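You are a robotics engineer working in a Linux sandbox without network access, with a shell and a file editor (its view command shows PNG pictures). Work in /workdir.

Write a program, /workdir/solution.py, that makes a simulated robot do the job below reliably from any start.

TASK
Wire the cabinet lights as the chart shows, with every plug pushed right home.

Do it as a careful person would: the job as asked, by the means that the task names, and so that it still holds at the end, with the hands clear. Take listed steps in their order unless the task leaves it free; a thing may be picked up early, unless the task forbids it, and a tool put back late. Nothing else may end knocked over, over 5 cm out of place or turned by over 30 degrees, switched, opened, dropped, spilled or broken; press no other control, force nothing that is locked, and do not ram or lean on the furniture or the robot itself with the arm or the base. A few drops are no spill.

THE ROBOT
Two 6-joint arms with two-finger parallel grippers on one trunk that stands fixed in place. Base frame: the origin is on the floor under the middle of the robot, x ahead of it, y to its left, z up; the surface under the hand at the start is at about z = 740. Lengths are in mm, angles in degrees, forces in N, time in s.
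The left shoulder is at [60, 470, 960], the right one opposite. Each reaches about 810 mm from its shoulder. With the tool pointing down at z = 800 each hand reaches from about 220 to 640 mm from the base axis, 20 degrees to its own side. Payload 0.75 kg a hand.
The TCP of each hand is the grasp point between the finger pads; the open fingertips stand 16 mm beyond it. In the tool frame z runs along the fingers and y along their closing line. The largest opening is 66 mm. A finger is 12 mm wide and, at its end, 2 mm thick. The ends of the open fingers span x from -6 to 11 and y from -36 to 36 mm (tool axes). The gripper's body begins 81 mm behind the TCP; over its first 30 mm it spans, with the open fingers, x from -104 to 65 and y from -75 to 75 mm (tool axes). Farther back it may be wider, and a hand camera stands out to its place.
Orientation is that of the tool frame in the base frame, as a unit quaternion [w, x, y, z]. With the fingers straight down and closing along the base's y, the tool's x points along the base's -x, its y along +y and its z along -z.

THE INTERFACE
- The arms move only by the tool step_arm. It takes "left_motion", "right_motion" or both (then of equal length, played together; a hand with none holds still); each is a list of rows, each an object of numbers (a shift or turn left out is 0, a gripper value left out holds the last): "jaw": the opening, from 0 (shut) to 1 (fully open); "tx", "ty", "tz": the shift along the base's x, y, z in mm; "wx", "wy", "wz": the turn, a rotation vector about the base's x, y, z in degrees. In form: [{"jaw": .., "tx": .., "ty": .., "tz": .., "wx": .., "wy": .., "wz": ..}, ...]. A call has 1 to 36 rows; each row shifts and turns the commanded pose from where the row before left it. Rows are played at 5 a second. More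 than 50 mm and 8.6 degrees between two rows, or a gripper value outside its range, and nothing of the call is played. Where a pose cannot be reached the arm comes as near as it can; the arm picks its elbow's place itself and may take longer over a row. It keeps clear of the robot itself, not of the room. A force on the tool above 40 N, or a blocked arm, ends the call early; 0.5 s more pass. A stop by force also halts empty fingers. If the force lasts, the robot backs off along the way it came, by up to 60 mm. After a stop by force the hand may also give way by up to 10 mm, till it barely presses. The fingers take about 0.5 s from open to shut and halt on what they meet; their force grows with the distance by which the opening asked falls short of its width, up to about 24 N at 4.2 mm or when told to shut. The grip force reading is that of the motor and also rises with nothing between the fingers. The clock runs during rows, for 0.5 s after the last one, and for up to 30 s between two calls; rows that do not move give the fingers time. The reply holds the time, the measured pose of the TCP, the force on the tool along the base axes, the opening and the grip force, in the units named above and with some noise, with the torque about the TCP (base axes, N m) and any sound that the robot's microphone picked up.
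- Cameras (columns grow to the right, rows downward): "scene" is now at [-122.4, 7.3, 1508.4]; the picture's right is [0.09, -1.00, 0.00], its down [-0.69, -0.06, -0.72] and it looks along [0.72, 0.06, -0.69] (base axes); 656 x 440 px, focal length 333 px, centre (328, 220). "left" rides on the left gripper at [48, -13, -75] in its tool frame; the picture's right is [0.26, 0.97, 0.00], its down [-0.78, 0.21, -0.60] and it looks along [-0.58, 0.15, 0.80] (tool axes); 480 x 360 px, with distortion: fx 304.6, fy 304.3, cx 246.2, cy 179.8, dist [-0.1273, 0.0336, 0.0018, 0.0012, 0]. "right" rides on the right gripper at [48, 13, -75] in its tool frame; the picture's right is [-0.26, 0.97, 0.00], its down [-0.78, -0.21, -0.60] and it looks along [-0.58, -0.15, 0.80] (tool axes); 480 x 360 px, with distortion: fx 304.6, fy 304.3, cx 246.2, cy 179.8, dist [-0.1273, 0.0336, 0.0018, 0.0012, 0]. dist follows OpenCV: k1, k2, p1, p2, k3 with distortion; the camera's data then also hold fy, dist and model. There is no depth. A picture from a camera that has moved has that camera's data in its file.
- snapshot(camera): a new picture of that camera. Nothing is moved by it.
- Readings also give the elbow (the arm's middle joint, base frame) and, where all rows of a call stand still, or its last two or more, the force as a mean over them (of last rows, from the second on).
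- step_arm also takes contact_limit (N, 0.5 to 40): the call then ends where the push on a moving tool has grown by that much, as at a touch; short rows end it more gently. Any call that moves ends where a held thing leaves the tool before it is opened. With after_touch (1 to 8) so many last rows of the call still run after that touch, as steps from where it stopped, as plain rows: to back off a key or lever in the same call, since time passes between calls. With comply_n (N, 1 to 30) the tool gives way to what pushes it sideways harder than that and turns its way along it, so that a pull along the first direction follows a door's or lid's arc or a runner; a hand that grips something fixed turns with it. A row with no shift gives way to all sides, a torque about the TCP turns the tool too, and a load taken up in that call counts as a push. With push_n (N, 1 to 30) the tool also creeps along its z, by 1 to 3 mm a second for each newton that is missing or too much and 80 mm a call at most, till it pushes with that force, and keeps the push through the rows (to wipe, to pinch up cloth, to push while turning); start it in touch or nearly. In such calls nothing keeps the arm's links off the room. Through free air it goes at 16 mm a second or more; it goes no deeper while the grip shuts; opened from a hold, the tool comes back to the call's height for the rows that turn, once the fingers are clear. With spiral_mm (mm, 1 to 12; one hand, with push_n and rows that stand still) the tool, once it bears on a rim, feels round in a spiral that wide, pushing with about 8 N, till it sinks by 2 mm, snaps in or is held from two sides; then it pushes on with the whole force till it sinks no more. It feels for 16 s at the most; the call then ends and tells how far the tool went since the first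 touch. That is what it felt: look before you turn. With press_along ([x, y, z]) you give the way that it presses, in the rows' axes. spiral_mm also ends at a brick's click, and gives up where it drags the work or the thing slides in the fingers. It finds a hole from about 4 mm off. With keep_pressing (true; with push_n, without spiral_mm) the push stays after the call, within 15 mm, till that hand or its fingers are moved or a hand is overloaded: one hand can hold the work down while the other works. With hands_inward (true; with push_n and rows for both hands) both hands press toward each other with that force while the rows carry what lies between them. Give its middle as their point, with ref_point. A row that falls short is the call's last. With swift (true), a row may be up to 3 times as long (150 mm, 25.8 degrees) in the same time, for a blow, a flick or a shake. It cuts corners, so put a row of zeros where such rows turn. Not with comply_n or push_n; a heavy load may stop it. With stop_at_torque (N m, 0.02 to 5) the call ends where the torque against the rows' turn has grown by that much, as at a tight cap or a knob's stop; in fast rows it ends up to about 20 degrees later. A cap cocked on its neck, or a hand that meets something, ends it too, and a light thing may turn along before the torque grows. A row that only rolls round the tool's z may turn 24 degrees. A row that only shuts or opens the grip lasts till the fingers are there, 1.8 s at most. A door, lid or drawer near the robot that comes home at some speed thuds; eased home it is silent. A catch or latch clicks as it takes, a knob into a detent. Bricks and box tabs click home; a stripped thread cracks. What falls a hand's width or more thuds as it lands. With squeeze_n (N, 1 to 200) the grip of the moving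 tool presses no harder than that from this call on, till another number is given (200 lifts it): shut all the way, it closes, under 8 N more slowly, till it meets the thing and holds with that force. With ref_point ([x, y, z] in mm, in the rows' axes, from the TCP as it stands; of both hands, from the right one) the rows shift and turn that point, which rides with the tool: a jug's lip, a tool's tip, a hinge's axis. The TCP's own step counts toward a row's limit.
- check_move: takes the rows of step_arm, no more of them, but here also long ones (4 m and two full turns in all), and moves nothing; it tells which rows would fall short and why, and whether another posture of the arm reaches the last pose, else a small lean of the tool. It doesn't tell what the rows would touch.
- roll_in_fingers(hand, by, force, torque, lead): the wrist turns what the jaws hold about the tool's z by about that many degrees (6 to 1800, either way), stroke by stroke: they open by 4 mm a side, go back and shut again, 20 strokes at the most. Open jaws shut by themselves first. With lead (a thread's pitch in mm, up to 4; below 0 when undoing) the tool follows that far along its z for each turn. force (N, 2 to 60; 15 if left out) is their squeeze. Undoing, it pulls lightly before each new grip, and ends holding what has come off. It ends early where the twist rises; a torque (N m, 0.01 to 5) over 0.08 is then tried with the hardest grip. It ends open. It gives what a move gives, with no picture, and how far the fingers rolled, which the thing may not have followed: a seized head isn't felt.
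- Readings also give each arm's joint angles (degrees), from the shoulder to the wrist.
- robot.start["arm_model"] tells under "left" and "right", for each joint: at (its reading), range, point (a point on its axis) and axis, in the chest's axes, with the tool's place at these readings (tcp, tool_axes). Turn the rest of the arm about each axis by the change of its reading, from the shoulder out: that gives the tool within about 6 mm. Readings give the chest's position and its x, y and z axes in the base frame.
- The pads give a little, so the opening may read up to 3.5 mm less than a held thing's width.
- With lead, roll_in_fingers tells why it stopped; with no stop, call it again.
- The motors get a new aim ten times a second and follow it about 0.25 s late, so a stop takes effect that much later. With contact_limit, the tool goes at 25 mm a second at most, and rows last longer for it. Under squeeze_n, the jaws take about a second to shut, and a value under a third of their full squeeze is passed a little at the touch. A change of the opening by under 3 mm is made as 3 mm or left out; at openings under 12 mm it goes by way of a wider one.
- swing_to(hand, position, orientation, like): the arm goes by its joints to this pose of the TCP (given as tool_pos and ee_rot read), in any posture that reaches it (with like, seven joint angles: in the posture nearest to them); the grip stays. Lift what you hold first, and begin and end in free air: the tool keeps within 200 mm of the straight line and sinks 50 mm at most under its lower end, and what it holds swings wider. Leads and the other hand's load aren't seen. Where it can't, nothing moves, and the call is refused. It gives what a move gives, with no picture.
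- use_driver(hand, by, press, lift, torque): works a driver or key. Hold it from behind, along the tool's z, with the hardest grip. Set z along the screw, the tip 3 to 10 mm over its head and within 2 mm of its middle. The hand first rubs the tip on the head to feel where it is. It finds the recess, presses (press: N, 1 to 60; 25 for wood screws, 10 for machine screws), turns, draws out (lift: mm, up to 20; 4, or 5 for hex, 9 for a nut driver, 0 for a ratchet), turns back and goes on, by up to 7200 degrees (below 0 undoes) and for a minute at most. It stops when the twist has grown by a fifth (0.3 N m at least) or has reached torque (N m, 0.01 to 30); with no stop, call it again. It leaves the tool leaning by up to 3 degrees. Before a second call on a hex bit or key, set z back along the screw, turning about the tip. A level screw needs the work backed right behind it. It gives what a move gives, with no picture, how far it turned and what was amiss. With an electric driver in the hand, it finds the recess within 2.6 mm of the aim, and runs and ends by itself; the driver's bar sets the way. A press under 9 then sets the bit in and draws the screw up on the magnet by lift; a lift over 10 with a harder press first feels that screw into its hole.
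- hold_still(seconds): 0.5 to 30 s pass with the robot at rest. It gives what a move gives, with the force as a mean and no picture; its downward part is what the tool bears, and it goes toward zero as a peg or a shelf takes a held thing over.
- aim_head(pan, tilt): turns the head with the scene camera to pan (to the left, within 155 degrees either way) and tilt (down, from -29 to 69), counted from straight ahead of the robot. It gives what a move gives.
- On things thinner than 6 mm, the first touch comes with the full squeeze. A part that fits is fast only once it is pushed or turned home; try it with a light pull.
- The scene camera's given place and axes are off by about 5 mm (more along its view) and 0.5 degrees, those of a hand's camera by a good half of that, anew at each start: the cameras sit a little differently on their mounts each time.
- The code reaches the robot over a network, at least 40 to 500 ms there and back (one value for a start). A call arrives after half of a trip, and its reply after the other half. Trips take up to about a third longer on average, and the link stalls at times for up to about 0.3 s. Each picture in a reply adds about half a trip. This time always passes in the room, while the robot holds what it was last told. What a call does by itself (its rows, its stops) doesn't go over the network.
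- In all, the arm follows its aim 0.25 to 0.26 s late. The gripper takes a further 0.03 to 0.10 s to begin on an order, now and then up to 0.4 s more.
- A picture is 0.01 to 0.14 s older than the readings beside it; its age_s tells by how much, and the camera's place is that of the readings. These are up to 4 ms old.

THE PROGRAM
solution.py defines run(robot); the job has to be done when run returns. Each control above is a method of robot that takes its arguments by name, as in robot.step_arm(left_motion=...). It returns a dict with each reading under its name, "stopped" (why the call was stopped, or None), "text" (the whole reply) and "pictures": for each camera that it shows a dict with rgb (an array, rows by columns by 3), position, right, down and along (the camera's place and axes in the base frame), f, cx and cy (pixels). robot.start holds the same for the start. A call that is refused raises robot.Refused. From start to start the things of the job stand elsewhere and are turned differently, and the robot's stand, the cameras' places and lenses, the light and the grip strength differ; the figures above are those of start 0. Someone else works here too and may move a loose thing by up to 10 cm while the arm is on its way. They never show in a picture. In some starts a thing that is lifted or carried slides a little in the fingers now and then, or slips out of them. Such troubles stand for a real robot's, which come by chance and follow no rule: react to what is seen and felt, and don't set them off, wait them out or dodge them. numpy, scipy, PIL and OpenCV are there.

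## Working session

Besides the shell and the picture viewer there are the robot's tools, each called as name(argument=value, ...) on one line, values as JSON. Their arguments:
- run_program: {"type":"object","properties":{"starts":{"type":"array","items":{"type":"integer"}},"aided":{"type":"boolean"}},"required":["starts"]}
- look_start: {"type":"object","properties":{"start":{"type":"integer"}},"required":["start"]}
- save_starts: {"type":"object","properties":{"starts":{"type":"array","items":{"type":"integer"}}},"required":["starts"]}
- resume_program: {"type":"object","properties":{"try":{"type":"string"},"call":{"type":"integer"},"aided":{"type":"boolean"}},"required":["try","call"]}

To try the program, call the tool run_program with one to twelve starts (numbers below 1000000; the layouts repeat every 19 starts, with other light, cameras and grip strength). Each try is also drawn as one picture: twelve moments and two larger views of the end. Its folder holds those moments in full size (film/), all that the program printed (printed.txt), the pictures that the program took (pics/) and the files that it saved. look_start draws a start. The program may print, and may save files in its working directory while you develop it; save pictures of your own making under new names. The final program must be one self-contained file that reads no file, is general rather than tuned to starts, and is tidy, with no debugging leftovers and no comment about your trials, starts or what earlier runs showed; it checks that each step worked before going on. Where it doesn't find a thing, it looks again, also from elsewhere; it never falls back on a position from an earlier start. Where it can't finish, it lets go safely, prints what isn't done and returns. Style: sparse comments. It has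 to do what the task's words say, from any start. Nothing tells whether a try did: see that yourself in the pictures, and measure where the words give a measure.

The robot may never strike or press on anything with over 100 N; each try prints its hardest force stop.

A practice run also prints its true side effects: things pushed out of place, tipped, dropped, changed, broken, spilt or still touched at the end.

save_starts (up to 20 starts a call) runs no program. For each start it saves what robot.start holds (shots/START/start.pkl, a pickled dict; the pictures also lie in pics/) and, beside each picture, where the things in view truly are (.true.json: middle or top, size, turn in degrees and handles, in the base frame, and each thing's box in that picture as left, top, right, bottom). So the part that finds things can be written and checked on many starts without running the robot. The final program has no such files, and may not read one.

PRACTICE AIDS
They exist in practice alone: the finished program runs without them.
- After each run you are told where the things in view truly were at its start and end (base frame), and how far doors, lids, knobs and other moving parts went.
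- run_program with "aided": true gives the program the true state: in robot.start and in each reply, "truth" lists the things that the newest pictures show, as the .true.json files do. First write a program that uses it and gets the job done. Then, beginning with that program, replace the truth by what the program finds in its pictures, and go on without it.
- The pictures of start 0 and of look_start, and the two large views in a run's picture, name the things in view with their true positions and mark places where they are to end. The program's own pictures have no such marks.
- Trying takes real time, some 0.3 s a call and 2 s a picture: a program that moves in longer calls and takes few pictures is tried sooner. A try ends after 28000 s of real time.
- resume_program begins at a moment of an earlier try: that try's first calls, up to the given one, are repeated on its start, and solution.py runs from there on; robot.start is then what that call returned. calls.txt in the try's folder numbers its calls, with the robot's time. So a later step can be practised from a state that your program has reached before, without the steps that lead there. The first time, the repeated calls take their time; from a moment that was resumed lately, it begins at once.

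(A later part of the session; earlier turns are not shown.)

```bash
cd /workdir; wc src/*.py; cat src/e_task.py
```

```text
   86   397  2825 src/a_geometry.py
  331  2212 16812 src/b_vision.py
  264  1498 12824 src/c_arm.py
  208  1355 10219 src/d_find.py
  772  4514 37158 src/e_task.py
 1661  9976 79838 total
HEEL, TOE = np.array([7.9, 0, 16.2]), np.array([-1.8, 0, 16.2])
FINGER_BACK = np.array([(x, 2 + 0.44 * up, 16.2 - up) for up in (0, 8, 16, 24) for x in (7.9 + 0.2 * up, -1.8 - 0.35 * up)])
CLEAR_Z, CARRY_Z, HOIST_Z = 110.0, 75.0, 190.0
# The lean of the fingers against a plug: the best one, and the greatest that still shows its pin and socket.
BEST_PITCH, WORK_PITCH = 4, 20
# The hand that holds the panel keeps this far from the other one, and this near to the panel's middle.
HOLD_GAP, HOLD_RANGE = 200, 330
Lean = namedtuple("Lean", "cost pitch roll")


def pin_tip(kind):
    return (BODY_LENGTH / 2 + PINS[kind][1]) * X


def boot_end(plug):
    return carry(plug, -(BODY_LENGTH / 2 + BOOT_LENGTH) * X)


def plug_at(socket, depth=None, rise=0.0):
    """The pose of a plug whose pin is this deep in the socket, or right home."""
    kind = SOCKET_KIND[socket]
    depth = PINS[kind][1] if depth is None else depth
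    return pose(np.array([depth, SOCKETS[socket], SOCKET_Z + rise]) - pin_tip(kind))


def fingertip_height(hand):
    return carry(hand, [HEEL, TOE])[:, 2].min()


def grasp_pose(plug, pitch, roll=0.0, lift=0.0):
    """The hand astride the plug's body with its fingertips at the underside, rolled about the pin, then drawn back by lift."""
    hand = hand_pose((0, 0, 0), pitch - dip(plug), heading(plug))
    underside = plug[:3, 3] + turn(heading(plug) * Z) @ turn(dip(plug) * Y) @ (-8, 0, -BODY_WIDTH / 2)
    hand[:3, 3] = underside - hand[:3, :3] @ (HEEL + lift * Z)
    return plug @ pose(rotation=turn(roll * X)) @ inverse(plug) @ hand


def rolls(arm, plug):
    """Leaning sideways toward the shoulder adds to the reach; the plug then rolls into line with the pads."""
    return -np.sign(carry(inverse(plug), arm.shoulder)[1]) * np.array([0, 6, 12, 18])


def fouling(hand, opening):
    """How deep the fingers would be in a box."""
    points = np.concatenate([(FINGER_BACK + opening / 2 * Y) * [1, side, 1] for side in (1, -1)])
    x, y, z = carry(hand, points).T
    return np.max((ground(x, y) == BOX_HEIGHT) * np.maximum(BOX_HEIGHT - z, 0))


def clears_room(hand):
    """Whether the gripper's body is clear of the boxes, the panel and the chart behind it."""
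    x, _, z = carry(hand, GRIPPER_CORNERS).T
    return ((z > 8 + BOX_HEIGHT * (x < BOX_DEPTH + 10)) & (x < PANEL_X[1] + 5 + 0.5 * (z - TABLE_Z))).all()


def facing(arm, plug):
    """The plug, turned a little if the wrist could not roll far enough to line up with it."""
    twist = arm.twist(grasp_pose(plug, 0))
    return nudged(plug, np.r_[0, 0, 0, 0, 0, np.clip(twist, -163, 163) - twist])


def serves(arm, socket, astride, reach):
    """Whether the arm can push a plug into the socket, given the hand's pose on the plug."""
    return arm.clears_trunk(plug_at(socket, -12) @ astride) and arm.stretch(plug_at(socket) @ astride) < reach


def leaves_room(arm, socket):
    """Whether the other hand has room to hold the panel while this one works at the socket."""
    return abs(SOCKETS[socket] - arm.sign * HOLD_GAP) <= HOLD_RANGE


def socket_lean(arm, socket):
    """How this arm best leans its fingers, forward and sideways, to work at the socket."""
    options = [Lean(np.inf, BEST_PITCH, 0)]
    for roll in rolls(arm, plug_at(socket)):
        for pitch in range(-6, WORK_PITCH - 7, 2):
            if all(serves(arm, socket, grasp_pose(pose(), pitch + slip, roll), REACH - 8) for slip in (-3, 4)):
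                strain = 0.15 * max(arm.stretch(grasp_pose(plug_at(socket), pitch, roll)) - 520, 0)
                options.append(Lean(abs(pitch - BEST_PITCH) + abs(roll) + strain + 60 * (not leaves_room(arm, socket)), pitch, roll))
    return min(options)


def best_grasp(arm, plug, wanted, reach=REACH):
    """The cost and the pose of this arm's best grasp on the plug, leaning as nearly by the wanted pitch as may be."""
    plug = facing(arm, plug)
    options = [(np.inf, grasp_pose(plug, dip(plug) + 20))]
    for roll in rolls(arm, plug):
        for pitch in range(-12, 76, 2):
            hand = grasp_pose(plug, pitch, roll)
            if -30 < pitch - dip(plug) < 43 and arm.stretch(hand) < reach and clears_room(hand) and arm.clears_trunk(hand):
                options.append((0.5 * abs(pitch - wanted) + 1.2 * abs(roll) + 2 * fouling(hand, 22), hand))
    return min(options, key=lambda option: option[0])


def clearance(kind, plug):
    """How far the plug's lowest point is above what it lies on, which may be the ground beside an edge."""
    lowest = carry(plug, np.concatenate(PLUG_PARTS[kind]))[:, 2].min()
    gaps = lowest - ground(*(plug[:2, 3] + 8 * np.array([(0, 0), (1, 1), (1, -1), (-1, 1), (-1, -1)])).T)
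    return gaps[np.argmin(abs(gaps))]


def measure(view, kind, guess, doubt):
    """Where a loose plug lies, seen from close by: flat, unless a tilt fits much better."""
    x, y, z = guess[:3, 3]
    resting = ground(x, y) + BODY_WIDTH / 2
    flats = [pose((x, y, height), turn(heading(guess) * Z)) for height in [z] + [resting] * int(abs(z - resting) > 3)]
    plug, share = max((fit_plug(view, kind, flat, (doubt, doubt, 0.5 * doubt, 0, 0, doubt), 2 * doubt, hops=1) for flat in flats),
                      key=lambda fit: fit[1])
    if share < 0.85:
        tilted, tilted_share = fit_plug(view, kind, guess, (doubt, doubt, 0.7 * doubt, 14, 14, doubt), 2 * doubt, hops=3)
        if tilted_share > share + 0.1 + 0.002 * abs(dip(tilted)) and not sunk(tilted) and clearance(kind, tilted) > -6:
            plug, share = tilted, tilted_share
    if share < (0.33 if plug_coloured(view, kind, plug) else 0.5):
        raise Trouble("the plug is not where it was")
    gap = clearance(kind, plug)
    if -18 < gap < (4.5 if abs(dip(plug)) < 1 else 0):
        plug = along_ray(view, plug, ray_scale(view, plug, plug[2, 3] - gap))
    return plug


def mate_side(plug, plugs):
    """Whether the other end of the plug's lead lies to its left (1) or right (-1); 0 if that is not seen."""
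    ends = [other.pose[1, 3] for other in plugs if linked(plug, other)]
    if len(plug.cable) > 34 and not crosses_row(plug):
        ends.append(plug.cable[-1, 1])
    return np.sign(ends[0] - plug.pose[1, 3]) if ends else 0


def crosses_row(plug):
    return plug.cable[:, 0].min() < BOX_DEPTH - 20


def linked(plug, other):
    """Whether one cable is seen to join the two plugs behind the boxes."""
    return other is not plug and any(joins(a, b) and not crosses_row(a) for a, b in ((plug, other), (other, plug)))


def same_place(plug, other):
    return distance(plug, other) < 12 and plug[:3, 0] @ other[:3, 0] > 0.94


def unlikeliness(plug):
    """The doubt about a find; the labels on the boxes look much like white plugs."""
    x, y, _ = plug.pose[:3, 3]
    labelled = plug.kind == "white" and row_template([x], [y]).min() >= 200
    doubt = 500 * max(0.8 - plug.share, 0) + 3 * max(12 - len(plug.cable), 0) + 3 * max(abs(dip(plug.pose)) - 20, 0)
    return doubt + 100 * (ground(x, y) > 0) + 200 * (ground(x, y) < 0) + 200 * labelled


def depth_in(view, socket, latched):
    """How deep the view shows a plug to be in this socket, or None if it shows none."""
    kind = SOCKET_KIND[socket]
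    depths = np.arange(PINS[kind][1], 3, -1.0)
    plug, share = max((fit_plug(view, kind, plug_at(socket, depth), (3, 0.7, 0.7, 10, 2, 1), 3) for depth in depths[::5]),
                      key=lambda fit: fit[1])
    if share > 0.65:
        return carry(plug, pin_tip(kind))[0]
    # Shadows and cables spoil the outline sooner than the colour, which puts a plug some 3 mm too deep.
    shares = np.array([coloured_share(view, kind, plug_at(socket, depth)) for depth in depths])
    if latched and shares[0] > 0.6:
        return depths[0]
    return depths[np.argmax(shares > shares.max() - 0.05)] - 3 if shares.max() > 0.7 else None


class Grip:
    """A plug between an arm's fingers."""

    def __init__(self, arm, kind, lying, roll):
        self.arm, self.kind, self.lying, self.roll = arm, kind, lying, roll
        self.scale, self.share = 1.0, 0.0
        guess = inverse(arm.pose) @ lying
        lean = np.degrees(np.arctan2(guess[2, 0], -guess[0, 0]))
        self.held = pose(guess[:3, 3] * [1, 0, 1], hand_pose((0, 0, 0), -lean)[:3, :3])

    @property
    def pose(self):
        return self.arm.pose @ self.held

    @property
    def holds(self):
        return 9 < self.arm.opening < 18

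    @property
    def is_deep(self):
        """Whether the fingertips are near the plug's underside: past its middle, yet clear of the panel at a socket."""
        return -SOCKET_Z + 0.5 < carry(inverse(self.held), HEEL)[2] < -1

    @property
    def pitch(self):
        return np.degrees(np.arcsin(self.held[2, 0]))

    def hand_for(self, plug):
        return plug @ pose(rotation=turn(self.roll * X)) @ inverse(self.held)

    def aim_at(self, socket):
        """Roll about the pin as little as the reach to the socket needs; tells whether the arm can then serve it."""
        for roll in rolls(self.arm, plug_at(socket)):
            self.roll = roll
            if self.arm.stretch(self.hand_for(plug_at(socket))) < REACH - 8:
                break
        return serves(self.arm, socket, self.hand_for(pose()), FULL_REACH - 5)

    def suits(self, socket):
        return self.aim_at(socket) and -10 < self.pitch < WORK_PITCH - 3

    def tip(self, socket):
        return carry(self.pose, pin_tip(self.kind)) - [0, SOCKETS[socket], SOCKET_Z]

    def is_in(self, socket, depth=4.0):
        tip = self.tip(socket)
        return depth < tip[0] < PINS[self.kind][1] + 8 and np.linalg.norm(tip[1:]) < 5.5

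    def fit(self, view, doubt, reach, hops):
        # A wide opening means that the square body is held by two opposite edges.
        roll = 45.0 if self.arm.opening > 14 else 0.0
        centred = self.arm.pose @ pose(self.held[:3, 3] * [1, 0, 1], self.held[:3, :3])
        return fit_plug(view, self.kind, along_ray(view, centred, 1 / self.scale), doubt, reach, hops, roll)

    def view(self):
        if not self.holds:
            raise Trouble("the fingers do not hold the plug")
        return self.arm.look()

    def first_look(self, tilt):
        """Find the plug in the fingers, doubting its pitch by so many degrees, and by more if nothing fits."""
        view = self.view()
        for doubt in (tilt, 8):
            seen, self.share = self.fit(view, (4, 0.2, 3, 0, doubt, 0.4), 14, 2 * (doubt > 3))
            if self.share > 0.3:
                self.held = inverse(self.arm.pose) @ seen
                return

    def look(self, wide=False):
        """Measure the plug in the fingers and the hand over the boxes; tells whether the boxes were recognised."""
        view = self.view()
        seen, self.share = self.fit(view, (0.5, 0.2, 0.5, 0, 0.3, 0.2), 0, 0)
        if self.share < 0.85:
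            slid, share = self.fit(view, (5, 0.2, 4, 0, 8, 0.4), 20, 2)
            if share > max(self.share + 0.17, 0.4):
                seen, self.share = slid, share
        if self.share > 0.3:
            self.held = inverse(self.arm.pose) @ along_ray(view, seen, self.scale)
        hide_plug(view, self.kind, inverse(view.camera) @ seen)
        return self.arm.fix(view) or wide and self.arm.fix(view, wide=True)

    def touches_face(self):
        """The tip bears on the box, which tells its true distance from the camera."""
        eye, tip = (self.arm.pose @ self.arm.mount)[:3, 3], carry(self.pose, pin_tip(self.kind))
        factor = np.clip(self.scale * (0.4 - eye[0]) / (tip[0] - eye[0]), 0.95, 1.06) / self.scale
        self.scale *= factor
        self.held = inverse(self.arm.pose) @ pose(eye + factor * (self.pose[:3, 3] - eye), self.pose[:3, :3])


class Job:
    def __init__(self, robot):
        self.robot, self.grip, self.socket = robot, None, None
        self.filled, self.home = set(), set()
        # Where the lead in hand was last known to be, and where its plug has been set down.
        self.lead_seen, self.laid = None, []
        # Where the other leads' plugs lie, and finds that proved false.
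        self.strangers, self.duds = [], []
        base = find_panel(robot.start["pictures"]["scene"])
        base = self.search_panel() if base is None else base
        self.arms = [Arm(robot, side, base) for side in ("left", "right")]
        for arm in self.arms:
            arm.register(View(robot.start["pictures"][arm.side]))

    def search_panel(self):
        for aim in (None, (0, 48), (20, 45), (-20, 45), (0, 60)):
            if aim:
                self.robot.aim_head(pan=aim[0], tilt=aim[1])
            base = find_panel(self.robot.snapshot(camera="scene")["pictures"]["scene"])
            if base is not None:
                return base
        raise Trouble("the light panel is not to be seen")

    def follow_panel(self):
        base = self.search_panel()
        for arm in self.arms:
            arm.rebase(base)

    def other(self, arm):
        return self.arms[arm.side == "left"]

    def nearer_arm(self, y):
        return min(self.arms, key=lambda arm: abs(arm.shoulder[1] - y))

    def park(self, arm):
        goal = arm.base @ hand_pose((330, 430 * arm.sign, PANEL_Z + 240))
        if distance(goal, arm.pose) > 40:
            arm.travel(goal, goal[2, 3] - 60)

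    def overlook(self, arm, x, y, pitch=0):
        self.park(self.other(arm))
        for moved in (False, True):
            if moved:
                self.park(arm)
                self.follow_panel()
            arm.travel(arm.within_reach(hand_pose((x, y, 180), pitch)), CLEAR_Z, opening=FULL_OPENING)
            view = arm.look()
            if arm.fix(view) or arm.fix(view, wide=True):
                return view
        raise Trouble("the boxes are not to be seen")

    def views_around(self, x, y):
        """Views from ever farther to the sides: behind the boxes and before them, beginning where x is."""
        for aside in (0, 110, -110, 220, -220):
            across = np.clip(y + aside, PANEL_Y[0] + 50, PANEL_Y[1] - 50)
            arm = self.nearer_arm(across)
            for behind in (x > BOX_DEPTH, x <= BOX_DEPTH):
                if behind:
                    yield self.overlook(arm, 50, across)
                    arm.move(arm.within_reach(hand_pose((60, across, 180), 20)))
                    yield arm.look()
                else:
                    yield self.overlook(arm, -20, across, -22)
                    yield self.overlook(arm, -75, across, -22)

    def plan(self, plug, socket):
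        """The cost of getting the plug to the socket, and the arm that takes it, be it only to bring it nearer."""
        options = []
        for arm in self.arms:
            cost, pitch, _ = socket_lean(arm, socket)
            options.append((min(cost, 100) + min(best_grasp(arm, plug, pitch)[0], 200), arm))
        return min(options, key=lambda option: option[0] + 0.01 * option[1].stretch(grasp_pose(plug, 0)))
< truncated lines 332-468 >
...     (x, y, _), goal, other = self.grip.pose[:3, 3], SOCKETS[socket], SOCKETS[partner]
        if partner in self.filled:
            # Hoisting draws the cable out from between the boxes; coming in low from behind rolls the loop out ahead.
            return [(30, 0.6 * other + 0.4 * goal, HOIST_Z), (135 - 0.5 * abs(goal - other), goal, 55), (20, goal, 46)]
        # Passing on the outside of its own cable leaves that hooked toward the other socket, without a twist.
        side = np.sign(goal - other)
        outside = side * max(side * y + 60, side * goal)
        return [(max(x - 40, BOX_DEPTH), outside, CARRY_Z), (10, outside, CARRY_Z)]

    def carry_over(self, socket):
        """Bring the held plug over the boxes, to hover before its socket."""
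        grip, arm = self.grip, self.grip.arm
        if grip.suits(socket):
            hover = grip.hand_for(plug_at(socket, -12, 34))
        else:
            hover = grasp_pose(plug_at(socket, -16, 34), *socket_lean(arm, socket)[1:])
        if grip.pose[0, 3] > -30:
            places = [grip.hand_for(pose(place)) for place in self.route(socket, PARTNER[socket])]
            lifted = nudged(arm.pose, np.r_[-10, 0, 45, 0, 0, 0])
            arm.move(*[arm.within_reach(hand, REACH + 4) for hand in [lifted] + places], hover, pace=18)
        else:
            arm.travel(hover, CARRY_Z, pace=18)
        if not grip.look():
            self.regain_sight(socket)
            arm.travel(hover, CARRY_Z, pace=18)

    def line_up(self, socket):
        """Bring the held plug level before its socket."""
        grip, share = self.grip, self.grip.share
        for attempt in range(4):
            if not grip.suits(socket) and attempt < 2:
                self.level_plug(socket)
            if grip.is_deep and grip.aim_at(socket):
                grip.arm.settle(grip.hand_for(plug_at(socket, -12)), 2.5)
                grip.look()
                if abs(dip(grip.pose)) < 5 and max(share, grip.share) > 0.3:
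                    return
        raise Trouble("the plug lies askew in the fingers")

    def level_plug(self, socket):
        """Press the plug onto the panel with a light grip, so that it pivots between the fingers until it lies flat."""
        grip, arm = self.grip, self.grip.arm
        _, pitch, roll = socket_lean(arm, socket)
        drop = abs(np.sin(np.radians(grip.pitch - pitch))) * (pin_tip(grip.kind)[0] + 5)
        arm.move(grasp_pose(plug_at(socket, -16, BODY_WIDTH / 2 - SOCKET_Z + drop + 4), pitch, roll), pace=15)
        arm.press(-Z, 3, 6)
        arm.press(-Z, 8, 16, squeeze_n=5)
        arm.jaws(0, 4, squeeze_n=200)
        arm.press(-Z, 1, 4)
        pivoted = [grip.held @ pose(-5 * X, turn(-angle * Y)) @ pose(5 * X) for angle in np.linspace(0, dip(grip.pose), 20)]
        grip.held = min(pivoted, key=lambda held: abs(clearance(grip.kind, arm.pose @ held)))
        grip.held = inverse(arm.pose) @ pose(max(-clearance(grip.kind, grip.pose), 0) * Z) @ grip.pose
        arm.move(nudged(arm.pose, np.r_[0, 0, 8, 0, 0, 0]))
        grip.first_look(2)

    def regain_sight(self, socket):
        """Look at the boxes from higher up, where the shut fingers do not hide them."""
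        grip, arm = self.grip, self.grip.arm
        for moved in (False, True):
            if moved:
                self.follow_panel()
            arm.move(arm.within_reach(hand_pose((35, SOCKETS[socket], 125))), pace=18)
            if grip.look(wide=True):
                return
        raise Trouble("the socket is not to be seen")

    def hold_panel(self, holder, beside):
        """Press the panel down and back with shut fingers, on a bare spot as near to the work as is safe."""
        lean = turn(-25 * holder.sign * X) @ hand_pose((0, 0, 0))[:3, :3]
        for xs in ((105, 130), (-60, -35))[::holder.sign]:
            spots = [pose((x, beside + holder.sign * aside, 26), lean) for aside in range(HOLD_GAP, 620, 30) for x in xs]
            spots = [spot for spot in spots
                     if abs(spot[1, 3]) <= HOLD_RANGE and holder.clears_trunk(spot) and holder.stretch(spot) < REACH - 23][:10]
            if spots:
                break
        else:
            raise Trouble("the panel cannot be held")
        holder.travel(holder.within_reach(spots[0] @ pose(-100 * Z)), CLEAR_Z + 30, opening=0)
        view = holder.look()
        holder.fix(view)

        def clutter(spot):
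            x, y, _ = carry(spot, 26 * Z)
            image, seen = view.flatten(x + np.arange(-14.0, 15), y + np.arange(-14.0, 15), 0.0)
            red = image[..., 0] / panel_colour(view)[0]
            return max(np.mean(seen & ((red < 0.52) | (red > 1.3))) + 0.1 * np.mean(~seen), 0.02)

        spot = min(spots, key=clutter)
        holder.move(spot @ pose(-50 * Z), spot)
        holder.press(-Z, 5, 6)
        self.bear_down(holder)

    def bear_down(self, holder):
        self.other(holder).overloaded = False
        for _ in range(2):
            if not holder.press(np.array([-0.3, 0, -1]), 20, 8, comply_n=2, keep_pressing=True)["stopped"]:
                return
        raise Trouble("the panel cannot be held")

    def edge_forward(self, socket, rise):
        """Move the pin up to the hole in short steps along its axis, until it is in or bears on something."""
        grip, ahead = self.grip, 0.0
        for step in range(16):
            grip.look()
            tip = grip.tip(socket)
            ahead = max(0.0, ahead + depth - tip[0]) if step else 0.0
            if tip[0] > 4 or ahead > 4 or np.linalg.norm(grip.arm.force) > 25:
                return
            lined_up = np.hypot(tip[1], tip[2] - rise) < 0.7 + 0.07 * step
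            depth = max(tip[0] + 2.5, -5)
            if not lined_up and tip[0] < -0.5:
                depth = min(depth, -2.5)
            grip.arm.move(grip.hand_for(plug_at(socket, depth, rise)))

    def enter(self, socket):
        """Put the pin's tip into the hole. Its height is seen least well, so that is varied after a miss."""
        grip, arm = self.grip, self.grip.arm
        arm.glide(5)
        arm.snapped = False
        for rise in (0, 0, 2, -2, 0, 0):
            self.edge_forward(socket, rise)
            for force, rows, options in ((7, 6, {"comply_n": 1}), (10, 10, {"spiral_mm": 3.5})):
                if grip.is_in(socket, -7) and not grip.is_in(socket, 6):
                    arm.press(X, force, rows, **options)
                    grip.look()
            if grip.is_in(socket):
                return self.filled.add(socket)
            if grip.is_in(socket, -7):
                grip.touches_face()
            self.back_out(socket)
            arm.settle(grip.hand_for(plug_at(socket, -7)), 2.5)
        raise Trouble("the pin does not find the hole")

    def back_out(self, socket):
        arm = self.grip.arm
        arm.settle(nudged(arm.pose, np.r_[-6 - max(self.grip.tip(socket)[0], 0), 0, 0, 0, 0, 0]), 2.5)

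    def push_home(self, socket):
        """With the panel held, push until the plug snaps home; tells whether it has. A fresh grip unjams it."""
        arm, kind = self.grip.arm, self.grip.kind
        for attempt in range(3):
            # An overload ends the other hand's pressure, and the arm backs off by itself.
            if arm.overloaded:
                self.bear_down(self.other(arm))
            if socket not in self.filled:
                arm.settle(self.grip.hand_for(plug_at(socket, -12)), 2.5)
                self.enter(socket)
            elif attempt:
                depth = min(self.grip.tip(socket)[0], PINS[kind][1])
                arm.jaws(20, 3)
                self.close_on(arm, kind, plug_at(socket, depth), self.grip.roll)
            arm.shove(1, lambda: arm.snapped or self.grip.tip(socket)[0] > PINS[kind][1] + 9)
            self.grip.look()
            if arm.snapped and self.grip.tip(socket)[0] > 4:
                self.home.add(socket)
                return True
            if not self.grip.is_in(socket):
                self.filled.remove(socket)
            elif attempt:
                return False
        raise Trouble("the plug does not stay in its socket")

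    def start_over(self, socket):
        """Draw the plug out and swing it aside, which frees a cable caught under it."""
        grip, arm = self.grip, self.grip.arm
        arm.shove(-1, lambda: grip.tip(socket)[0] < -3)
        grip.look()
        if grip.tip(socket)[0] < 0:
            self.filled.remove(socket)
            aside = pose(np.copysign(35, SOCKETS[PARTNER[socket]] - SOCKETS[socket]) * Y)
            raised = plug_at(socket, -25, 17)
            arm.move(*map(grip.hand_for, (plug_at(socket, -12), raised, aside @ raised, plug_at(socket, -12, 17))), pace=10)
            grip.look()

    def connect(self, kind, sockets, wired):
        """Put a plug into one of these sockets; wired is the socket that holds the lead's other end, if any."""
        lying, self.socket = self.find(kind, sockets, wired)
        self.lead_seen, socket = lying[:2, 3], self.socket
        arm = self.plan(lying, socket)[1]
        if distance(arm.pose, lying) > distance(self.other(arm).pose, lying):
            self.overlook(arm, 20, lying[1, 3])
        cost, pitch, _ = socket_lean(arm, socket)
        self.grasp(arm, kind, lying, pitch)
        for name in SOCKETS:
            if self.grip.is_in(name) and SOCKET_KIND[name] == kind:
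                self.filled.add(name)
                return self.release(arm)
        if cost == np.inf or not self.grip.is_deep or self.grip.pitch > 48:
            return self.set_down(socket)
        self.carry_over(socket)
        self.line_up(socket)
        if leaves_room(arm, socket):
            self.hold_panel(self.other(arm), SOCKETS[socket])
        self.enter(socket)
        self.duds, self.laid = [], []
        self.lead_seen = np.array([2 * BOX_DEPTH, (SOCKETS[socket] + lying[1, 3]) / 2])
        if leaves_room(arm, socket):
            self.push_home(socket)
        self.release(arm)

    def shows_home(self, socket, depth):
        # A plug that has snapped home leaves with a pop; as long as none was heard, a rough look will do.
        margin = 2.5 if any(arm.popped for arm in self.arms) else 5
        return socket in self.home and (depth or 0) > PINS[SOCKET_KIND[socket]][1] - margin

    def secure(self, socket):
        """Look at a plug from close by; unless it has snapped home and still is, grip it afresh and push again."""
        kind, arm = SOCKET_KIND[socket], min(self.arms, key=lambda arm: socket_lean(arm, socket))
        _, pitch, roll = socket_lean(arm, socket)
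        self.overlook(arm, -30, SOCKETS[socket])
        for lift in (50, 25):
            arm.settle(grasp_pose(plug_at(socket), pitch, roll, lift), 3.0, 36)
            view = arm.look()
            arm.fix(view)
            depth = depth_in(view, socket, socket in self.home)
            if depth is not None:
                break
        if self.shows_home(socket, depth):
            return
        self.home.discard(socket)
        self.filled.remove(socket)
        self.lead_seen = plug_at(socket, -10)[:2, 3]
        if depth is None:
            return
        for lift in (20, 0):
            arm.settle(grasp_pose(plug_at(socket, depth - 4), pitch, roll, lift), 1.5, 24)
        arm.glide(4)
        self.socket, arm.snapped = socket, False
        self.close_on(arm, kind, plug_at(socket, depth), roll)
        self.filled.add(socket)
        self.hold_panel(self.other(arm), SOCKETS[socket])
        if not self.push_home(socket):
            self.start_over(socket)
            self.push_home(socket)
        self.release(arm)

    def inspect(self):
        """Look along the row, and see to each plug that does not plainly show as right home."""
        pending = sorted(self.filled, key=SOCKETS.get)
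        while pending:
            group = [socket for socket in pending if SOCKETS[socket] < SOCKETS[pending[0]] + 130]
            pending, y = pending[len(group):], (SOCKETS[group[0]] + SOCKETS[group[-1]]) / 2
            view = self.overlook(self.nearer_arm(y), -45, y)
            for socket in group:
                if not self.shows_home(socket, depth_in(view, socket, True)):
                    self.attempt(self.secure, socket)

    def let_go(self):
        """Take the hands off the work; a plug that is not in a socket is laid down first."""
        grip = self.grip
        for arm in self.arms:
            if arm.pose[2, 3] < CLEAR_Z and not (grip and arm is grip.arm):
                self.release(arm) if arm.opening > 3 else self.park(arm)
        if grip:
            self.grip, self.lead_seen = grip, grip.pose[:2, 3]
            if grip.holds and self.socket not in self.filled:
                if -6 < grip.tip(self.socket)[0] < 20 and grip.pose[2, 3] < BOX_HEIGHT:
                    self.back_out(self.socket)
                self.set_down(self.socket)
            else:
                self.release(grip.arm)

    def attempt(self, step, *arguments):
        """Do a step; if it goes wrong, leave things so that it can be tried afresh."""
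        try:
            step(*arguments)
        except (Trouble, self.robot.Refused) as trouble:
            print(trouble)
            for _ in range(3):
                try:
                    return self.let_go()
                except (Trouble, self.robot.Refused):
                    self.grip = None

    def wire_lead(self, number):
        kind, *ends = CHART[number]
        self.lead_seen = np.array([PANEL_X[1], np.interp(number + 0.5, (0, len(CHART)), PANEL_Y[::-1])])
        self.strangers, secured = [], []
        for _ in range(16):
            sockets = [name for name in ends if name not in self.filled]
            unsure = [name for name in ends if name in self.filled - self.home and secured.count(name) < 2]
            if unsure:
                secured.append(unsure[0])
                self.attempt(self.secure, unsure[0])
            elif sockets:
                self.attempt(self.connect, kind, sockets, next((name for name in ends if name in self.filled), None))
        return self.filled >= set(ends)

    def wire(self):
        for arm in self.arms:
            self.attempt(self.park, arm)
        for arm in self.arms[::-1]:
            self.attempt(self.overlook, arm, 0, 170 * arm.sign)
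        for _ in range(3):
            wired = all(self.wire_lead(number) for number in range(len(CHART)))
            self.attempt(self.inspect)
            if not wired or len(self.home) == len(SOCKETS):
                break
        for arm in self.arms:
            self.attempt(self.park, arm)


def run(robot):
    try:
        job = Job(robot)
    except Trouble as trouble:
        print("Nothing is wired:", trouble)
        return
    job.wire()
    missing = [socket for socket in SOCKETS if socket not in job.home]
    print("Not plugged home: " + ", ".join(missing) if missing else "All plugs are home.")
```

```bash
cd /workdir; sed -n 325,472p src/e_task.py
```

```text
        return min(options, key=lambda option: option[0] + 0.01 * option[1].stretch(grasp_pose(plug, 0)))

    def first_end(self, plug, plugs, sockets):
        """The cost of beginning a lead with this plug, and its socket."""
        (x, y, _), seen = plug.pose[:3, 3], mate_side(plug, plugs)
        side = seen or np.copysign(1, self.lead_seen[1] - y)
        # The loop lies flat if the two ends do not cross, and the first one is best led away from the other.
        socket = min(sockets, key=lambda name: side * SOCKETS[name])
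        cost = np.clip(side * (SOCKETS[socket] - y) + 20, 0, 60) + 40 * (not seen) + 200 * self.is_stranger(plug)
        cost += 1.5 * max(abs(y + 40 * side - self.lead_seen[1]) - 20, 0) + np.clip(x - 180, -60, 0)
        return cost + 0.5 * max(abs(heading(plug.pose)) - 45, 0) + 0.7 * self.plan(plug.pose, socket)[0], socket

    def is_stranger(self, plug):
        return any(same_place(plug.pose, place) for place in self.strangers)

    def second_end(self, plug, plugs, wired):
        """How unlikely it is that this plug's cable leads to the socket `wired`."""
        boot = boot_end(plug.pose)
        span = np.linalg.norm(boot - boot_end(plug_at(wired)))
        if span > CABLE_LENGTH or self.is_stranger(plug):
            return np.inf
        # Behind the boxes, part of the cable is used up by its turn at the socket.
        excess = max(span - CABLE_LENGTH + 65, 0) * (boot[0] > BOX_DEPTH)
        ties = [30 if self.is_stranger(other) else 300 for other in plugs if linked(plug, other)]
        return 0.1 * span + 3 * excess + 120 * (not crosses_row(plug)) + max(ties, default=0)

    def is_loose(self, plug):
        reach = 20 if plug.pose[0, 0] > 0.94 else 13
        return all(distance(plug.pose, plug_at(socket, depth)) > reach for socket in self.filled for depth in (None, 5))

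    def doubt(self, plug):
        boots = [pose(boot_end(plug_at(socket))) for socket in self.filled]
        return unlikeliness(plug) + 120 * sum(distance(plug.pose, place) < 18 for place in self.duds + boots)

    def neighbours(self, kind):
        """The plugs of this colour to the right of the next lead, which are not to be mistaken for its ends."""
        y = self.lead_seen[1] - 110
        if sum(SOCKET_KIND[name] == kind for name in SOCKETS.keys() - self.filled) <= 2 or y < PANEL_Y[0]:
            return []
        return [plug for plug in find_plugs(self.overlook(self.nearer_arm(y), 50, y), kind, 0.0) if self.is_loose(plug)]

    def find(self, kind, sockets, wired):
        """The plug to take next and its socket. The more doubtful the best find, the longer it looks on."""
        plugs = [] if wired else self.neighbours(kind)
        for count, view in enumerate(self.views_around(*self.lead_seen)):
            for level in (0.0, BOX_HEIGHT, TABLE_Z):
                plugs = distinct(plugs + [plug for plug in find_plugs(view, kind, level) if self.is_loose(plug)])
                options = [(self.second_end(plug, plugs, wired), sockets[0]) if wired else self.first_end(plug, plugs, sockets)
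                           for plug in plugs]
                costs = [cost + self.doubt(plug) for plug, (cost, _) in zip(plugs, options)]
                if min(costs, default=np.inf) < min(90 + 30 * count, 420):
                    chosen = plugs[np.argmin(costs)]
                    if not wired:
                        self.strangers = [plug.pose for plug in plugs if plug is not chosen and not linked(plug, chosen)]
                    return chosen.pose, options[np.argmin(costs)][1]
        self.duds, self.strangers = [], []
        raise Trouble(f"no loose {kind} plug is to be seen")

    def grasp(self, arm, kind, lying, wanted):
        approach = best_grasp(arm, lying, wanted, REACH + 5)[1] @ pose(-55 * Z)
        arm.travel(arm.within_reach(approach), CLEAR_Z, opening=36)
        tried = any(distance(lying, dud) < 15 for dud in self.duds)
        self.duds.append(lying)
        for lift, doubt in ((20, 9), (4, 4)):
            view = arm.look()
            arm.fix(view)
            lying = measure(view, kind, lying, doubt)
            cost, hand = best_grasp(arm, lying, wanted, REACH + 8)
            if tried or fouling(hand, 20) > 5:
                self.rake(arm, lying)
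            if cost == np.inf:
                raise Trouble("the plug is out of reach")
            arm.settle(hand @ pose(-lift * Z), 2.0, 28 if fouling(hand, 28) < 2 else 20)
        self.duds.pop()
        if fingertip_height(hand) < ground(*carry(hand, HEEL)[:2]) + 2:
            arm.press(-Z, 3, 6)
            if arm.pose[2, 3] > hand[2, 3] + 4:
                arm.press(-Z, 7, 6)
            hand[2, 3] = arm.pose[2, 3]
        if np.linalg.norm(offset(arm.pose, hand)[:3]) > 2.5:
            arm.settle(hand, 2.5)
        self.close_on(arm, kind, lying)

    def rake(self, arm, plug):
        """If the plug lies cramped or far off, put shut fingertips on its back and draw it into the open."""
        x, y, z = plug[:3, 3]
        way = (-35 if x < 10 else 125) - x
        if abs(way) < 12 or z > BOX_HEIGHT:
            return
        hands = [hand_pose((x + np.copysign(2, way), y, z + BODY_WIDTH / 2), pitch) @ pose(-(HEEL + TOE) / 2)
                 for pitch in ((-20, 0) if x < 10 else (0, 20, 40))]
        hand = min(hands, key=lambda hand: max(arm.stretch(hand), REACH - 8))
        arm.jaws(0, 4)
        for height in (35, 6):
            arm.settle(pose(height * Z) @ hand, 2.0)
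        arm.press(-Z, 3, 6)
        arm.press(-Z, 4, 2, arm.steps_for(np.r_[way, 0, 0, 0, 0, 0], 3)[:32])
        arm.move(pose(50 * Z) @ arm.pose)
        self.duds.pop()
        raise Trouble("the plug had to be drawn into the open")

    def close_on(self, arm, kind, lying, roll=0.0):
        arm.jaws(0, 4)
        self.grip = Grip(arm, kind, lying, roll)
        self.grip.first_look(0.5 if abs(dip(lying)) < 1 else 6)

    def release(self, arm):
        self.grip = None
        arm.jaws(25, 3)
        arm.move(arm.pose @ pose(-45 * Z))

    def set_down(self, socket):
        """Lay the held plug behind the boxes, near where it lay, and where a hand can take it to the socket."""
        grip, arm = self.grip, self.grip.arm
        x, y, _ = grip.lying[:3, 3]
        tilt = max(grip.pitch - 40, 0)

        def hand_over(place):
            return grip.hand_for(nudged(place, np.r_[0, 0, 5 + 0.6 * tilt, 0, 0, 0]) @ pose(rotation=turn(tilt * Y)))

        def cost(place):
            repeats = sum(distance(place, earlier) < 25 for earlier in self.laid)
            return (distance(place, grip.lying) + abs(place[1, 3] - y) + 100 * repeats
                    + 6 * max(self.plan(place, socket)[0], 10) + 20 * max(arm.stretch(hand_over(place)) - REACH, 0))

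        lie = turn(np.clip(heading(grip.lying), -25, 25) * Z)
        place = min((pose((along, across, BODY_WIDTH / 2), lie) for along in np.arange(max(x, 130), 124, -20)
                     for across in np.clip(y + np.arange(-120, 121, 30), PANEL_Y[0] + 40, PANEL_Y[1] - 40)), key=cost)
        self.lead_seen = place[:2, 3]
        self.laid.append(place)
        goal = hand_over(place)
        arm.travel(goal, goal[2, 3] + 15 if grip.pose[0, 3] > BOX_DEPTH + 40 else CARRY_Z, pace=15)
        arm.press(-Z, 3, 6)
        self.release(arm)

    def route(self, socket, partner):
        """Places for the held plug on its way over the boxes, such that its cable comes to lie flat before them."""
        (x, y, _), goal, other = self.grip.pose[:3, 3], SOCKETS[socket], SOCKETS[partner]
        if partner in self.filled:
            # Hoisting draws the cable out from between the boxes; coming in low from behind rolls the loop out ahead.
            return [(30, 0.6 * other + 0.4 * goal, HOIST_Z), (135 - 0.5 * abs(goal - other), goal, 55), (20, goal, 46)]
        # Passing on the outside of its own cable leaves that hooked toward the other socket, without a twist.
        side = np.sign(goal - other)
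        outside = side * max(side * y + 60, side * goal)
        return [(max(x - 40, BOX_DEPTH), outside, CARRY_Z), (10, outside, CARRY_Z)]

    def carry_over(self, socket):
        """Bring the held plug over the boxes, to hover before its socket."""
```

```bash
cd /workdir; cat src/c_arm.py; cat src/a_geometry.py
```

```text
ROW_KEYS = ("tx", "ty", "tz", "wx", "wy", "wz")
JOINTS = [0, 1, 3, 4, 5, 6]
FULL_OPENING = 66.0
# In N: the hardest push on a plug, and the greatest reading that stays clear of the stop on force.
FIRM_PUSH, SAFE_FORCE = 27.0, 35.0
JOINT_STIFFNESS = np.array([170, 900, 800, 75, 160, 40])  # N m per radian
GRIPPER_CORNERS = np.array([(x, y, -81) for x in (-104, 65) for y in (-75, 75)])
# The wrist's distance from the shoulder: what is planned with, and what is never passed.
REACH, FULL_REACH = 588.0, 600.0
# The robot's own trunk in the base frame, with a margin.
TRUNK_FRONT, TRUNK_TOP = 190.0, 845.0


def read_pose(reply, side):
    w, x, y, z = reply[side + "_ee_rot"]
    return pose(reply[side + "_tool_pos"], Rotation.from_quat([x, y, z, w]).as_matrix())


class Arm:
    """One arm with its camera. It learns from the pictures where the hand truly is, and moves it against friction."""

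    def __init__(self, robot, side, base):
        self.robot, self.side, self.base = robot, side, base
        self.sign = 1 if side == "left" else -1
        self.model = robot.start["arm_model"][side]
        self.reply = robot.start
        self.mount = None
        # Errors of the readings: six joint offsets, then a pose error that wanders as the arm moves.
        self.errors = np.zeros(12)
        self.doubt = np.diag(np.repeat([0.7, 3.0, 0.0, 0.0], 3) ** 2)
        self.last_fix = None
        # Each joint stays put until its aim is a band away; slack is where the aim stands within that band.
        self.band = np.array([0.2, 0.75, 0.27, 0.12, 0.14, 0.12])
        self.slack = np.zeros(6)
        # The force that friction alone reads as while the hand goes forward.
        self.drag = np.zeros(3)
        self.snapped = self.popped = self.overloaded = False
        self.refresh()

    def refresh(self):
        chest = self.base @ pose(self.robot.start["chest position"], np.array(self.robot.start["chest axes"]).T)
        self.shoulder = carry(chest, self.model["point"][1])
        self.jacobian = self.tool_motions(chest)
        self.error_map = np.c_[self.jacobian, np.eye(6)]
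        self.reading = self.base @ read_pose(self.reply, self.side)
        self.pose = nudged(self.reading, self.error_map @ self.errors)

    @property
    def angles(self):
        return np.array(self.reply[self.side + "_joint angles"])[JOINTS]

    @property
    def opening(self):
        return self.reply[self.side + "_opening"]

    @property
    def force(self):
        return self.base[:3, :3] @ self.reply.get(self.side + "_mean force", self.reply[self.side + "_ft_force"])

    def tool_motions(self, frame):
        """The tool's motion for one degree of each joint, with the chest at this frame."""
        axes, points = [], []
        for joint, angle in zip(JOINTS, self.angles):
            axis, point = unit(np.array(self.model["axis"][joint])), np.array(self.model["point"][joint])
            axes.append(frame[:3, :3] @ axis)
            points.append(carry(frame, point))
            rotation = turn(axis * (angle - self.model["at"][joint]))
            frame = frame @ pose(point - rotation @ point, rotation)
        return np.c_[np.radians(np.cross(axes, carry(frame, self.model["tcp"]) - np.array(points))), axes].T

    def as_read(self, hand):
        return nudged(hand, -self.error_map @ self.errors)

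    def stretch(self, hand):
        """How far the wrist would be from the shoulder with the hand at this pose; below the shoulder counts extra."""
        way = carry(self.as_read(hand), -200 * Z) - self.shoulder
        return np.linalg.norm(way) + 0.2 * max(10 - way[2], 0)

    def within_reach(self, hand, reach=REACH - 8):
        inward = unit(self.shoulder - carry(self.as_read(hand), -200 * Z))
        return nudged(hand, np.r_[max(self.stretch(hand) - reach, 0) * inward, 0, 0, 0])

    def clears_trunk(self, hand):
        x, _, z = carry(inverse(self.base) @ self.as_read(hand), GRIPPER_CORNERS).T
        return ((x > TRUNK_FRONT) | (z > TRUNK_TOP)).all()

    def twist(self, hand):
        """How far the wrist is rolled from its middle with the hand at this pose."""
        x, y, _ = hand[:3, 3] - self.shoulder
        return (heading(hand) - np.degrees(np.arctan2(y, x))) % 360 - 180

    def play(self, steps, opening=None, rest=2, **options):
        """Play rows of pose steps, given in the panel's axes."""
        before, jacobian = self.angles, self.jacobian
        to_base = self.base[:3, :3].T
        rows = [dict(zip(ROW_KEYS, map(float, np.r_[to_base @ step[:3], to_base @ step[3:]]))) for step in steps]
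        rows += [{"tx": 0.0} for _ in range(rest)]
        if opening is not None:
            rows[0]["jaw"] = float(opening / FULL_OPENING)
        self.reply = self.robot.step_arm(**{self.side + "_motion": rows}, **options)
        self.refresh()
        text = self.reply["text"]
        self.snapped = (self.snapped or "snap" in text) and "pop" not in text
        self.popped |= "pop" in text
        self.overloaded |= "passed its limit" in text
        moved = self.angles - before
        asked = np.linalg.lstsq((jacobian + self.jacobian) / 2, sum(steps, np.zeros(6)), rcond=1e-3)[0]
        slack = np.where(abs(moved) > 0.25, self.band * np.sign(moved), self.slack + asked - moved)
        self.slack = np.clip(slack, -self.band, self.band)
        return self.reply

    def steps_for(self, change, pace, swing=6.0):
        count = int(max(1, np.ceil(np.linalg.norm(change[:3]) / pace), np.ceil(np.linalg.norm(change[3:]) / swing)))
        return [change / count] * count

    def take_up(self, change):
        """The extra step that brings each joint's aim to the edge of its band, ready for this motion."""
        jacobian = self.jacobian
        wanted = np.linalg.lstsq(jacobian, change, rcond=1e-3)[0]
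        edge = np.where(abs(wanted) > 0.02, self.band * np.sign(wanted), self.slack)
        return jacobian @ (edge - self.slack)

    def move(self, *goals, opening=None, pace=30.0, **options):
        """Move through these poses, never rolling the wrist by way of its stop."""
        path = [self.pose]
        for goal in goals:
            if abs(self.twist(goal) - self.twist(path[-1])) > 150:
                middle = (path[-1][:3, 3] + goal[:3, 3]) / 2
                roll = (self.twist(goal) + self.twist(path[-1])) / 2 - self.twist(hand_pose(middle))
                path.append(hand_pose(middle, 0, roll))
            path.append(goal)
        places = [self.pose] + [self.within_reach(nudged(start, change), FULL_REACH) for start, end in zip(path, path[1:])
                                for change in np.cumsum(self.steps_for(offset(start, end), pace), axis=0)]
        steps = [step for start, end in zip(places, places[1:]) for step in self.steps_for(offset(start, end), 36, 7)]
        steps[0] = steps[0] + self.take_up(steps[0])
        for first in range(0, len(steps), 32):
            self.play(steps[first:first + 32], opening, 1, **options)
            shortfalls = re.findall(r"short by ([\d.]+) mm", self.reply["text"])
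            if self.reply["stopped"] or any(float(way) > 8 for way in shortfalls):
                raise Trouble(f"the {self.side} hand was stopped on its way")

    def travel(self, goal, height, **options):
        """Rise to the height, cross over and sink to the goal."""
        start = self.pose
        over = [self.within_reach(pose((*place[:2, 3], max(place[2, 3], height)), place[:3, :3]), REACH + 4)
                for place in (start, goal)]
        self.move(*over[int(start[2, 3] > height - 5):], *[goal] * int(goal[2, 3] < height), **options)

    def settle(self, goal, within, opening=None):
        """Move until the hand is at the goal."""
        for _ in range(4):
            self.move(goal, opening=opening)
            miss = offset(self.pose, goal)
            if np.linalg.norm(miss[:3]) < within and np.linalg.norm(miss[3:]) < within:
                break

    def press(self, direction, force, rows, steps=(), **options):
        direction = self.base[:3, :3].T @ unit(direction)
        return self.play(steps, None, rows, push_n=force, press_along=direction.tolist(), **options)

    def glide(self, way):
        """Go forward through free air, and note the friction."""
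        self.play([np.r_[way * X, 0, 0, 0] + self.take_up(np.r_[way * X, 0, 0, 0])])
        self.drag = np.clip(self.force, (-9, -13, -4), (0, 13, 4))

    def add_force(self, force):
        """Lead the aim of the soft joints so that the hand puts out this much more force."""
        torques = np.degrees(self.jacobian[:3].T @ force) / 1000
        self.play(self.steps_for(self.jacobian @ np.degrees(torques / JOINT_STIFFNESS), 15))

    def shove(self, sign, done):
        """Push (sign 1) or pull (-1) along x, ever harder, until done; at the limit, sway up and down. Then ease off."""
        sways = [0, 7, 7, -7, -7, 7, 0]
        limit = min(FIRM_PUSH, np.sqrt(SAFE_FORCE ** 2 - self.drag[1] ** 2 - (abs(self.drag[2]) + 7) ** 2) + self.drag[0])
        for _ in range(40):
            if done() or not sways:
                break
            load = sign * self.drag - self.force
            push = min(max(sign * load[0], 0) + 3.5, limit)
            self.add_force(sign * push * X + (sways.pop(0) if push == limit else 0) * Z - load)
            if self.reply["stopped"]:
                break
        for _ in range(4):
            if np.linalg.norm(self.force) > 3:
                self.add_force(self.force)
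        self.slack = np.zeros(6)

    def rebase(self, base):
        """Take the panel's new place, to be confirmed by the next fix."""
        self.base = base
        self.doubt[6:, 6:] += np.diag(np.repeat([5.0, 0.7], 3) ** 2)
        self.refresh()

    def jaws(self, opening, rest=5, **options):
        return self.play([], opening, rest, **options)

    def look(self):
        view = View(self.robot.snapshot(camera=self.side)["pictures"][self.side])
        return self.register(view)

    def register(self, view):
        if self.mount is None:
            self.mount = self.find_mount(view)
        hide_fingers(view, self.mount, self.opening)
        view.camera = self.pose @ self.mount
        return view

    def find_mount(self, view):
        """The camera's true place on the gripper, from where the open fingers show in its picture."""
        given = inverse(read_pose(self.reply, self.side)) @ view.camera
        outline = finger_outline(self.opening)
        fit = fit_outline(view, lambda _: outline, lambda shift: inverse(pose(shift) @ given),
                          np.eye(3) * 16.0, reach=24, spans=(10, 7, 5, 3, 2, 2))
        if fit.share < 0.5:
            raise Trouble(f"the {self.side} camera does not show its fingers")
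        return pose(fit.values) @ given

    def fix(self, view, wide=False):
        """Correct the hand's pose by the boxes in the view; tells whether they were recognised."""
        doubt = self.doubt.copy()
        if wide:
            doubt[6:, 6:] += np.diag(np.repeat([12.0, 1.5], 3) ** 2)
        elif self.last_fix is None:
            return False
        else:
            travel = offset(self.last_fix, self.reading)
            way = np.linalg.norm(travel[:3]) / 100 + np.linalg.norm(travel[3:]) / 12
            doubt[6:, 6:] += np.diag(np.repeat([0.7 + 1.2 * way, 0.15 + 0.4 * way], 3) ** 2)
        mapping, guess = self.error_map, self.pose
        prior = mapping @ doubt @ mapping.T

        def place(error):
            return inverse(nudged(guess, error) @ self.mount)

        if wide:
            start = offset(guess, match_row(view, 50, np.arange(-9, 9.1, 1.5))[0] @ inverse(self.mount))
            fit = fit_outline(view, panel_outline, place, prior, 4, start, spans=(8, 6, 5, 4, 3, 3, 2, 2))
        else:
            fit = fit_outline(view, panel_outline, place, prior, reach=12)
        if fit.support < (80 if wide else 15) or fit.share < 0.55:
            return False
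        gain = doubt @ mapping.T @ np.linalg.inv(prior)
        self.errors = self.errors + gain @ fit.values
        self.errors[6:] += offset(nudged(self.reading, mapping @ self.errors), nudged(guess, fit.values))
        self.refresh()
        self.doubt = doubt - gain @ (prior - fit.covariance) @ gain.T
        self.last_fix = self.reading
        view.camera = self.pose @ self.mount
        return True


def find_panel(picture):
    """The robot's base in the panel frame, from a picture of the scene camera, or None."""
    view = View(picture)
    given = view.camera
    view.camera = pose((-380, 0, -PANEL_Z)) @ given
    camera, likeness = match_row(view, 300, np.arange(-24, 25, 2.0))
    if likeness < 0.35:
        return None
    view.camera = camera
    view.camera, _ = match_row(view, 20, np.arange(-1.5, 1.6, 0.25))
    return view.camera @ inverse(given)


"""Wire the cabinet lights: carry each plug over the boxes and push it home in its socket.

All planning is done in the panel frame: x points into the sockets from the boxes' front faces,
y runs along the row of boxes to the left, z is up from the panel. Lengths in mm, angles in degrees.
"""
import re
from collections import namedtuple

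import cv2
import numpy as np
from scipy.spatial.transform import Rotation

# name: middle, width, colour
BOXES = {
    "driver": (280, 130, (135, 150, 170)),
    "switch": (155, 70, (30, 80, 190)),
    "lamp A": (60, 70, (170, 175, 185)),
    "splitter": (-75, 140, (215, 120, 45)),
    "lamp B": (-210, 70, (170, 175, 185)),
    "lamp C": (-310, 70, (170, 175, 185)),
}
SOCKETS = {
    "driver OUT": 250, "switch IN": 172, "switch OUT": 138, "splitter IN": -24,
    "lamp A": 60, "splitter A": -58, "splitter B": -92, "lamp B": -210, "splitter C": -126, "lamp C": -310,
}
CHART = [
    ("black", "driver OUT", "switch IN"),
    ("black", "switch OUT", "splitter IN"),
    ("white", "lamp A", "splitter A"),
    ("white", "splitter B", "lamp B"),
    ("white", "splitter C", "lamp C"),
]
SOCKET_KIND = {name: kind for kind, *names in CHART for name in names}
PARTNER = {name: other for _, *names in CHART for name, other in (names, names[::-1])}
BOX_DEPTH, BOX_HEIGHT, SOCKET_Z = 71.7, 24.6, 12.0
PANEL_X, PANEL_Y, PANEL_Z, TABLE_Z = (-135, 260), (-372, 352), 758.0, -18.0
PINS = {"black": (3.175, 30.0), "white": (1.75, 14.0)}
BODY_LENGTH, BODY_WIDTH, BOOT_LENGTH, CABLE_LENGTH = 26.0, 13.0, 10.0, 300.0
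X, Y, Z = np.eye(3)


class Trouble(Exception):
    """A step that could not be done."""


def unit(v):
    return v / np.maximum(np.linalg.norm(v, axis=-1, keepdims=True), 1e-9)


def turn(vector):
    return Rotation.from_rotvec(vector, degrees=True).as_matrix()


def pose(position=(0, 0, 0), rotation=np.eye(3)):
    matrix = np.eye(4)
    matrix[:3, :3], matrix[:3, 3] = rotation, position
    return matrix


def inverse(matrix):
    return pose(-matrix[:3, :3].T @ matrix[:3, 3], matrix[:3, :3].T)


def carry(matrix, points):
    return np.asarray(points, float) @ matrix[:3, :3].T + matrix[:3, 3]


def nudged(matrix, step):
    """The pose shifted by step[:3] and turned about its own origin by step[3:], both in the outer axes."""
    return pose(matrix[:3, 3] + step[:3], turn(step[3:]) @ matrix[:3, :3])


def offset(start, end):
    twist = Rotation.from_matrix(end[:3, :3] @ start[:3, :3].T).as_rotvec(degrees=True)
    return np.r_[end[:3, 3] - start[:3, 3], twist]


def hand_pose(position, pitch=0.0, yaw=0.0):
    """Fingers down, then leaning forward by pitch, then turned by yaw."""
    return pose(position, turn(yaw * Z) @ turn(-pitch * Y) @ np.diag([-1.0, 1.0, -1.0]))


def heading(matrix):
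    return np.degrees(np.arctan2(matrix[1, 0], matrix[0, 0]))
```

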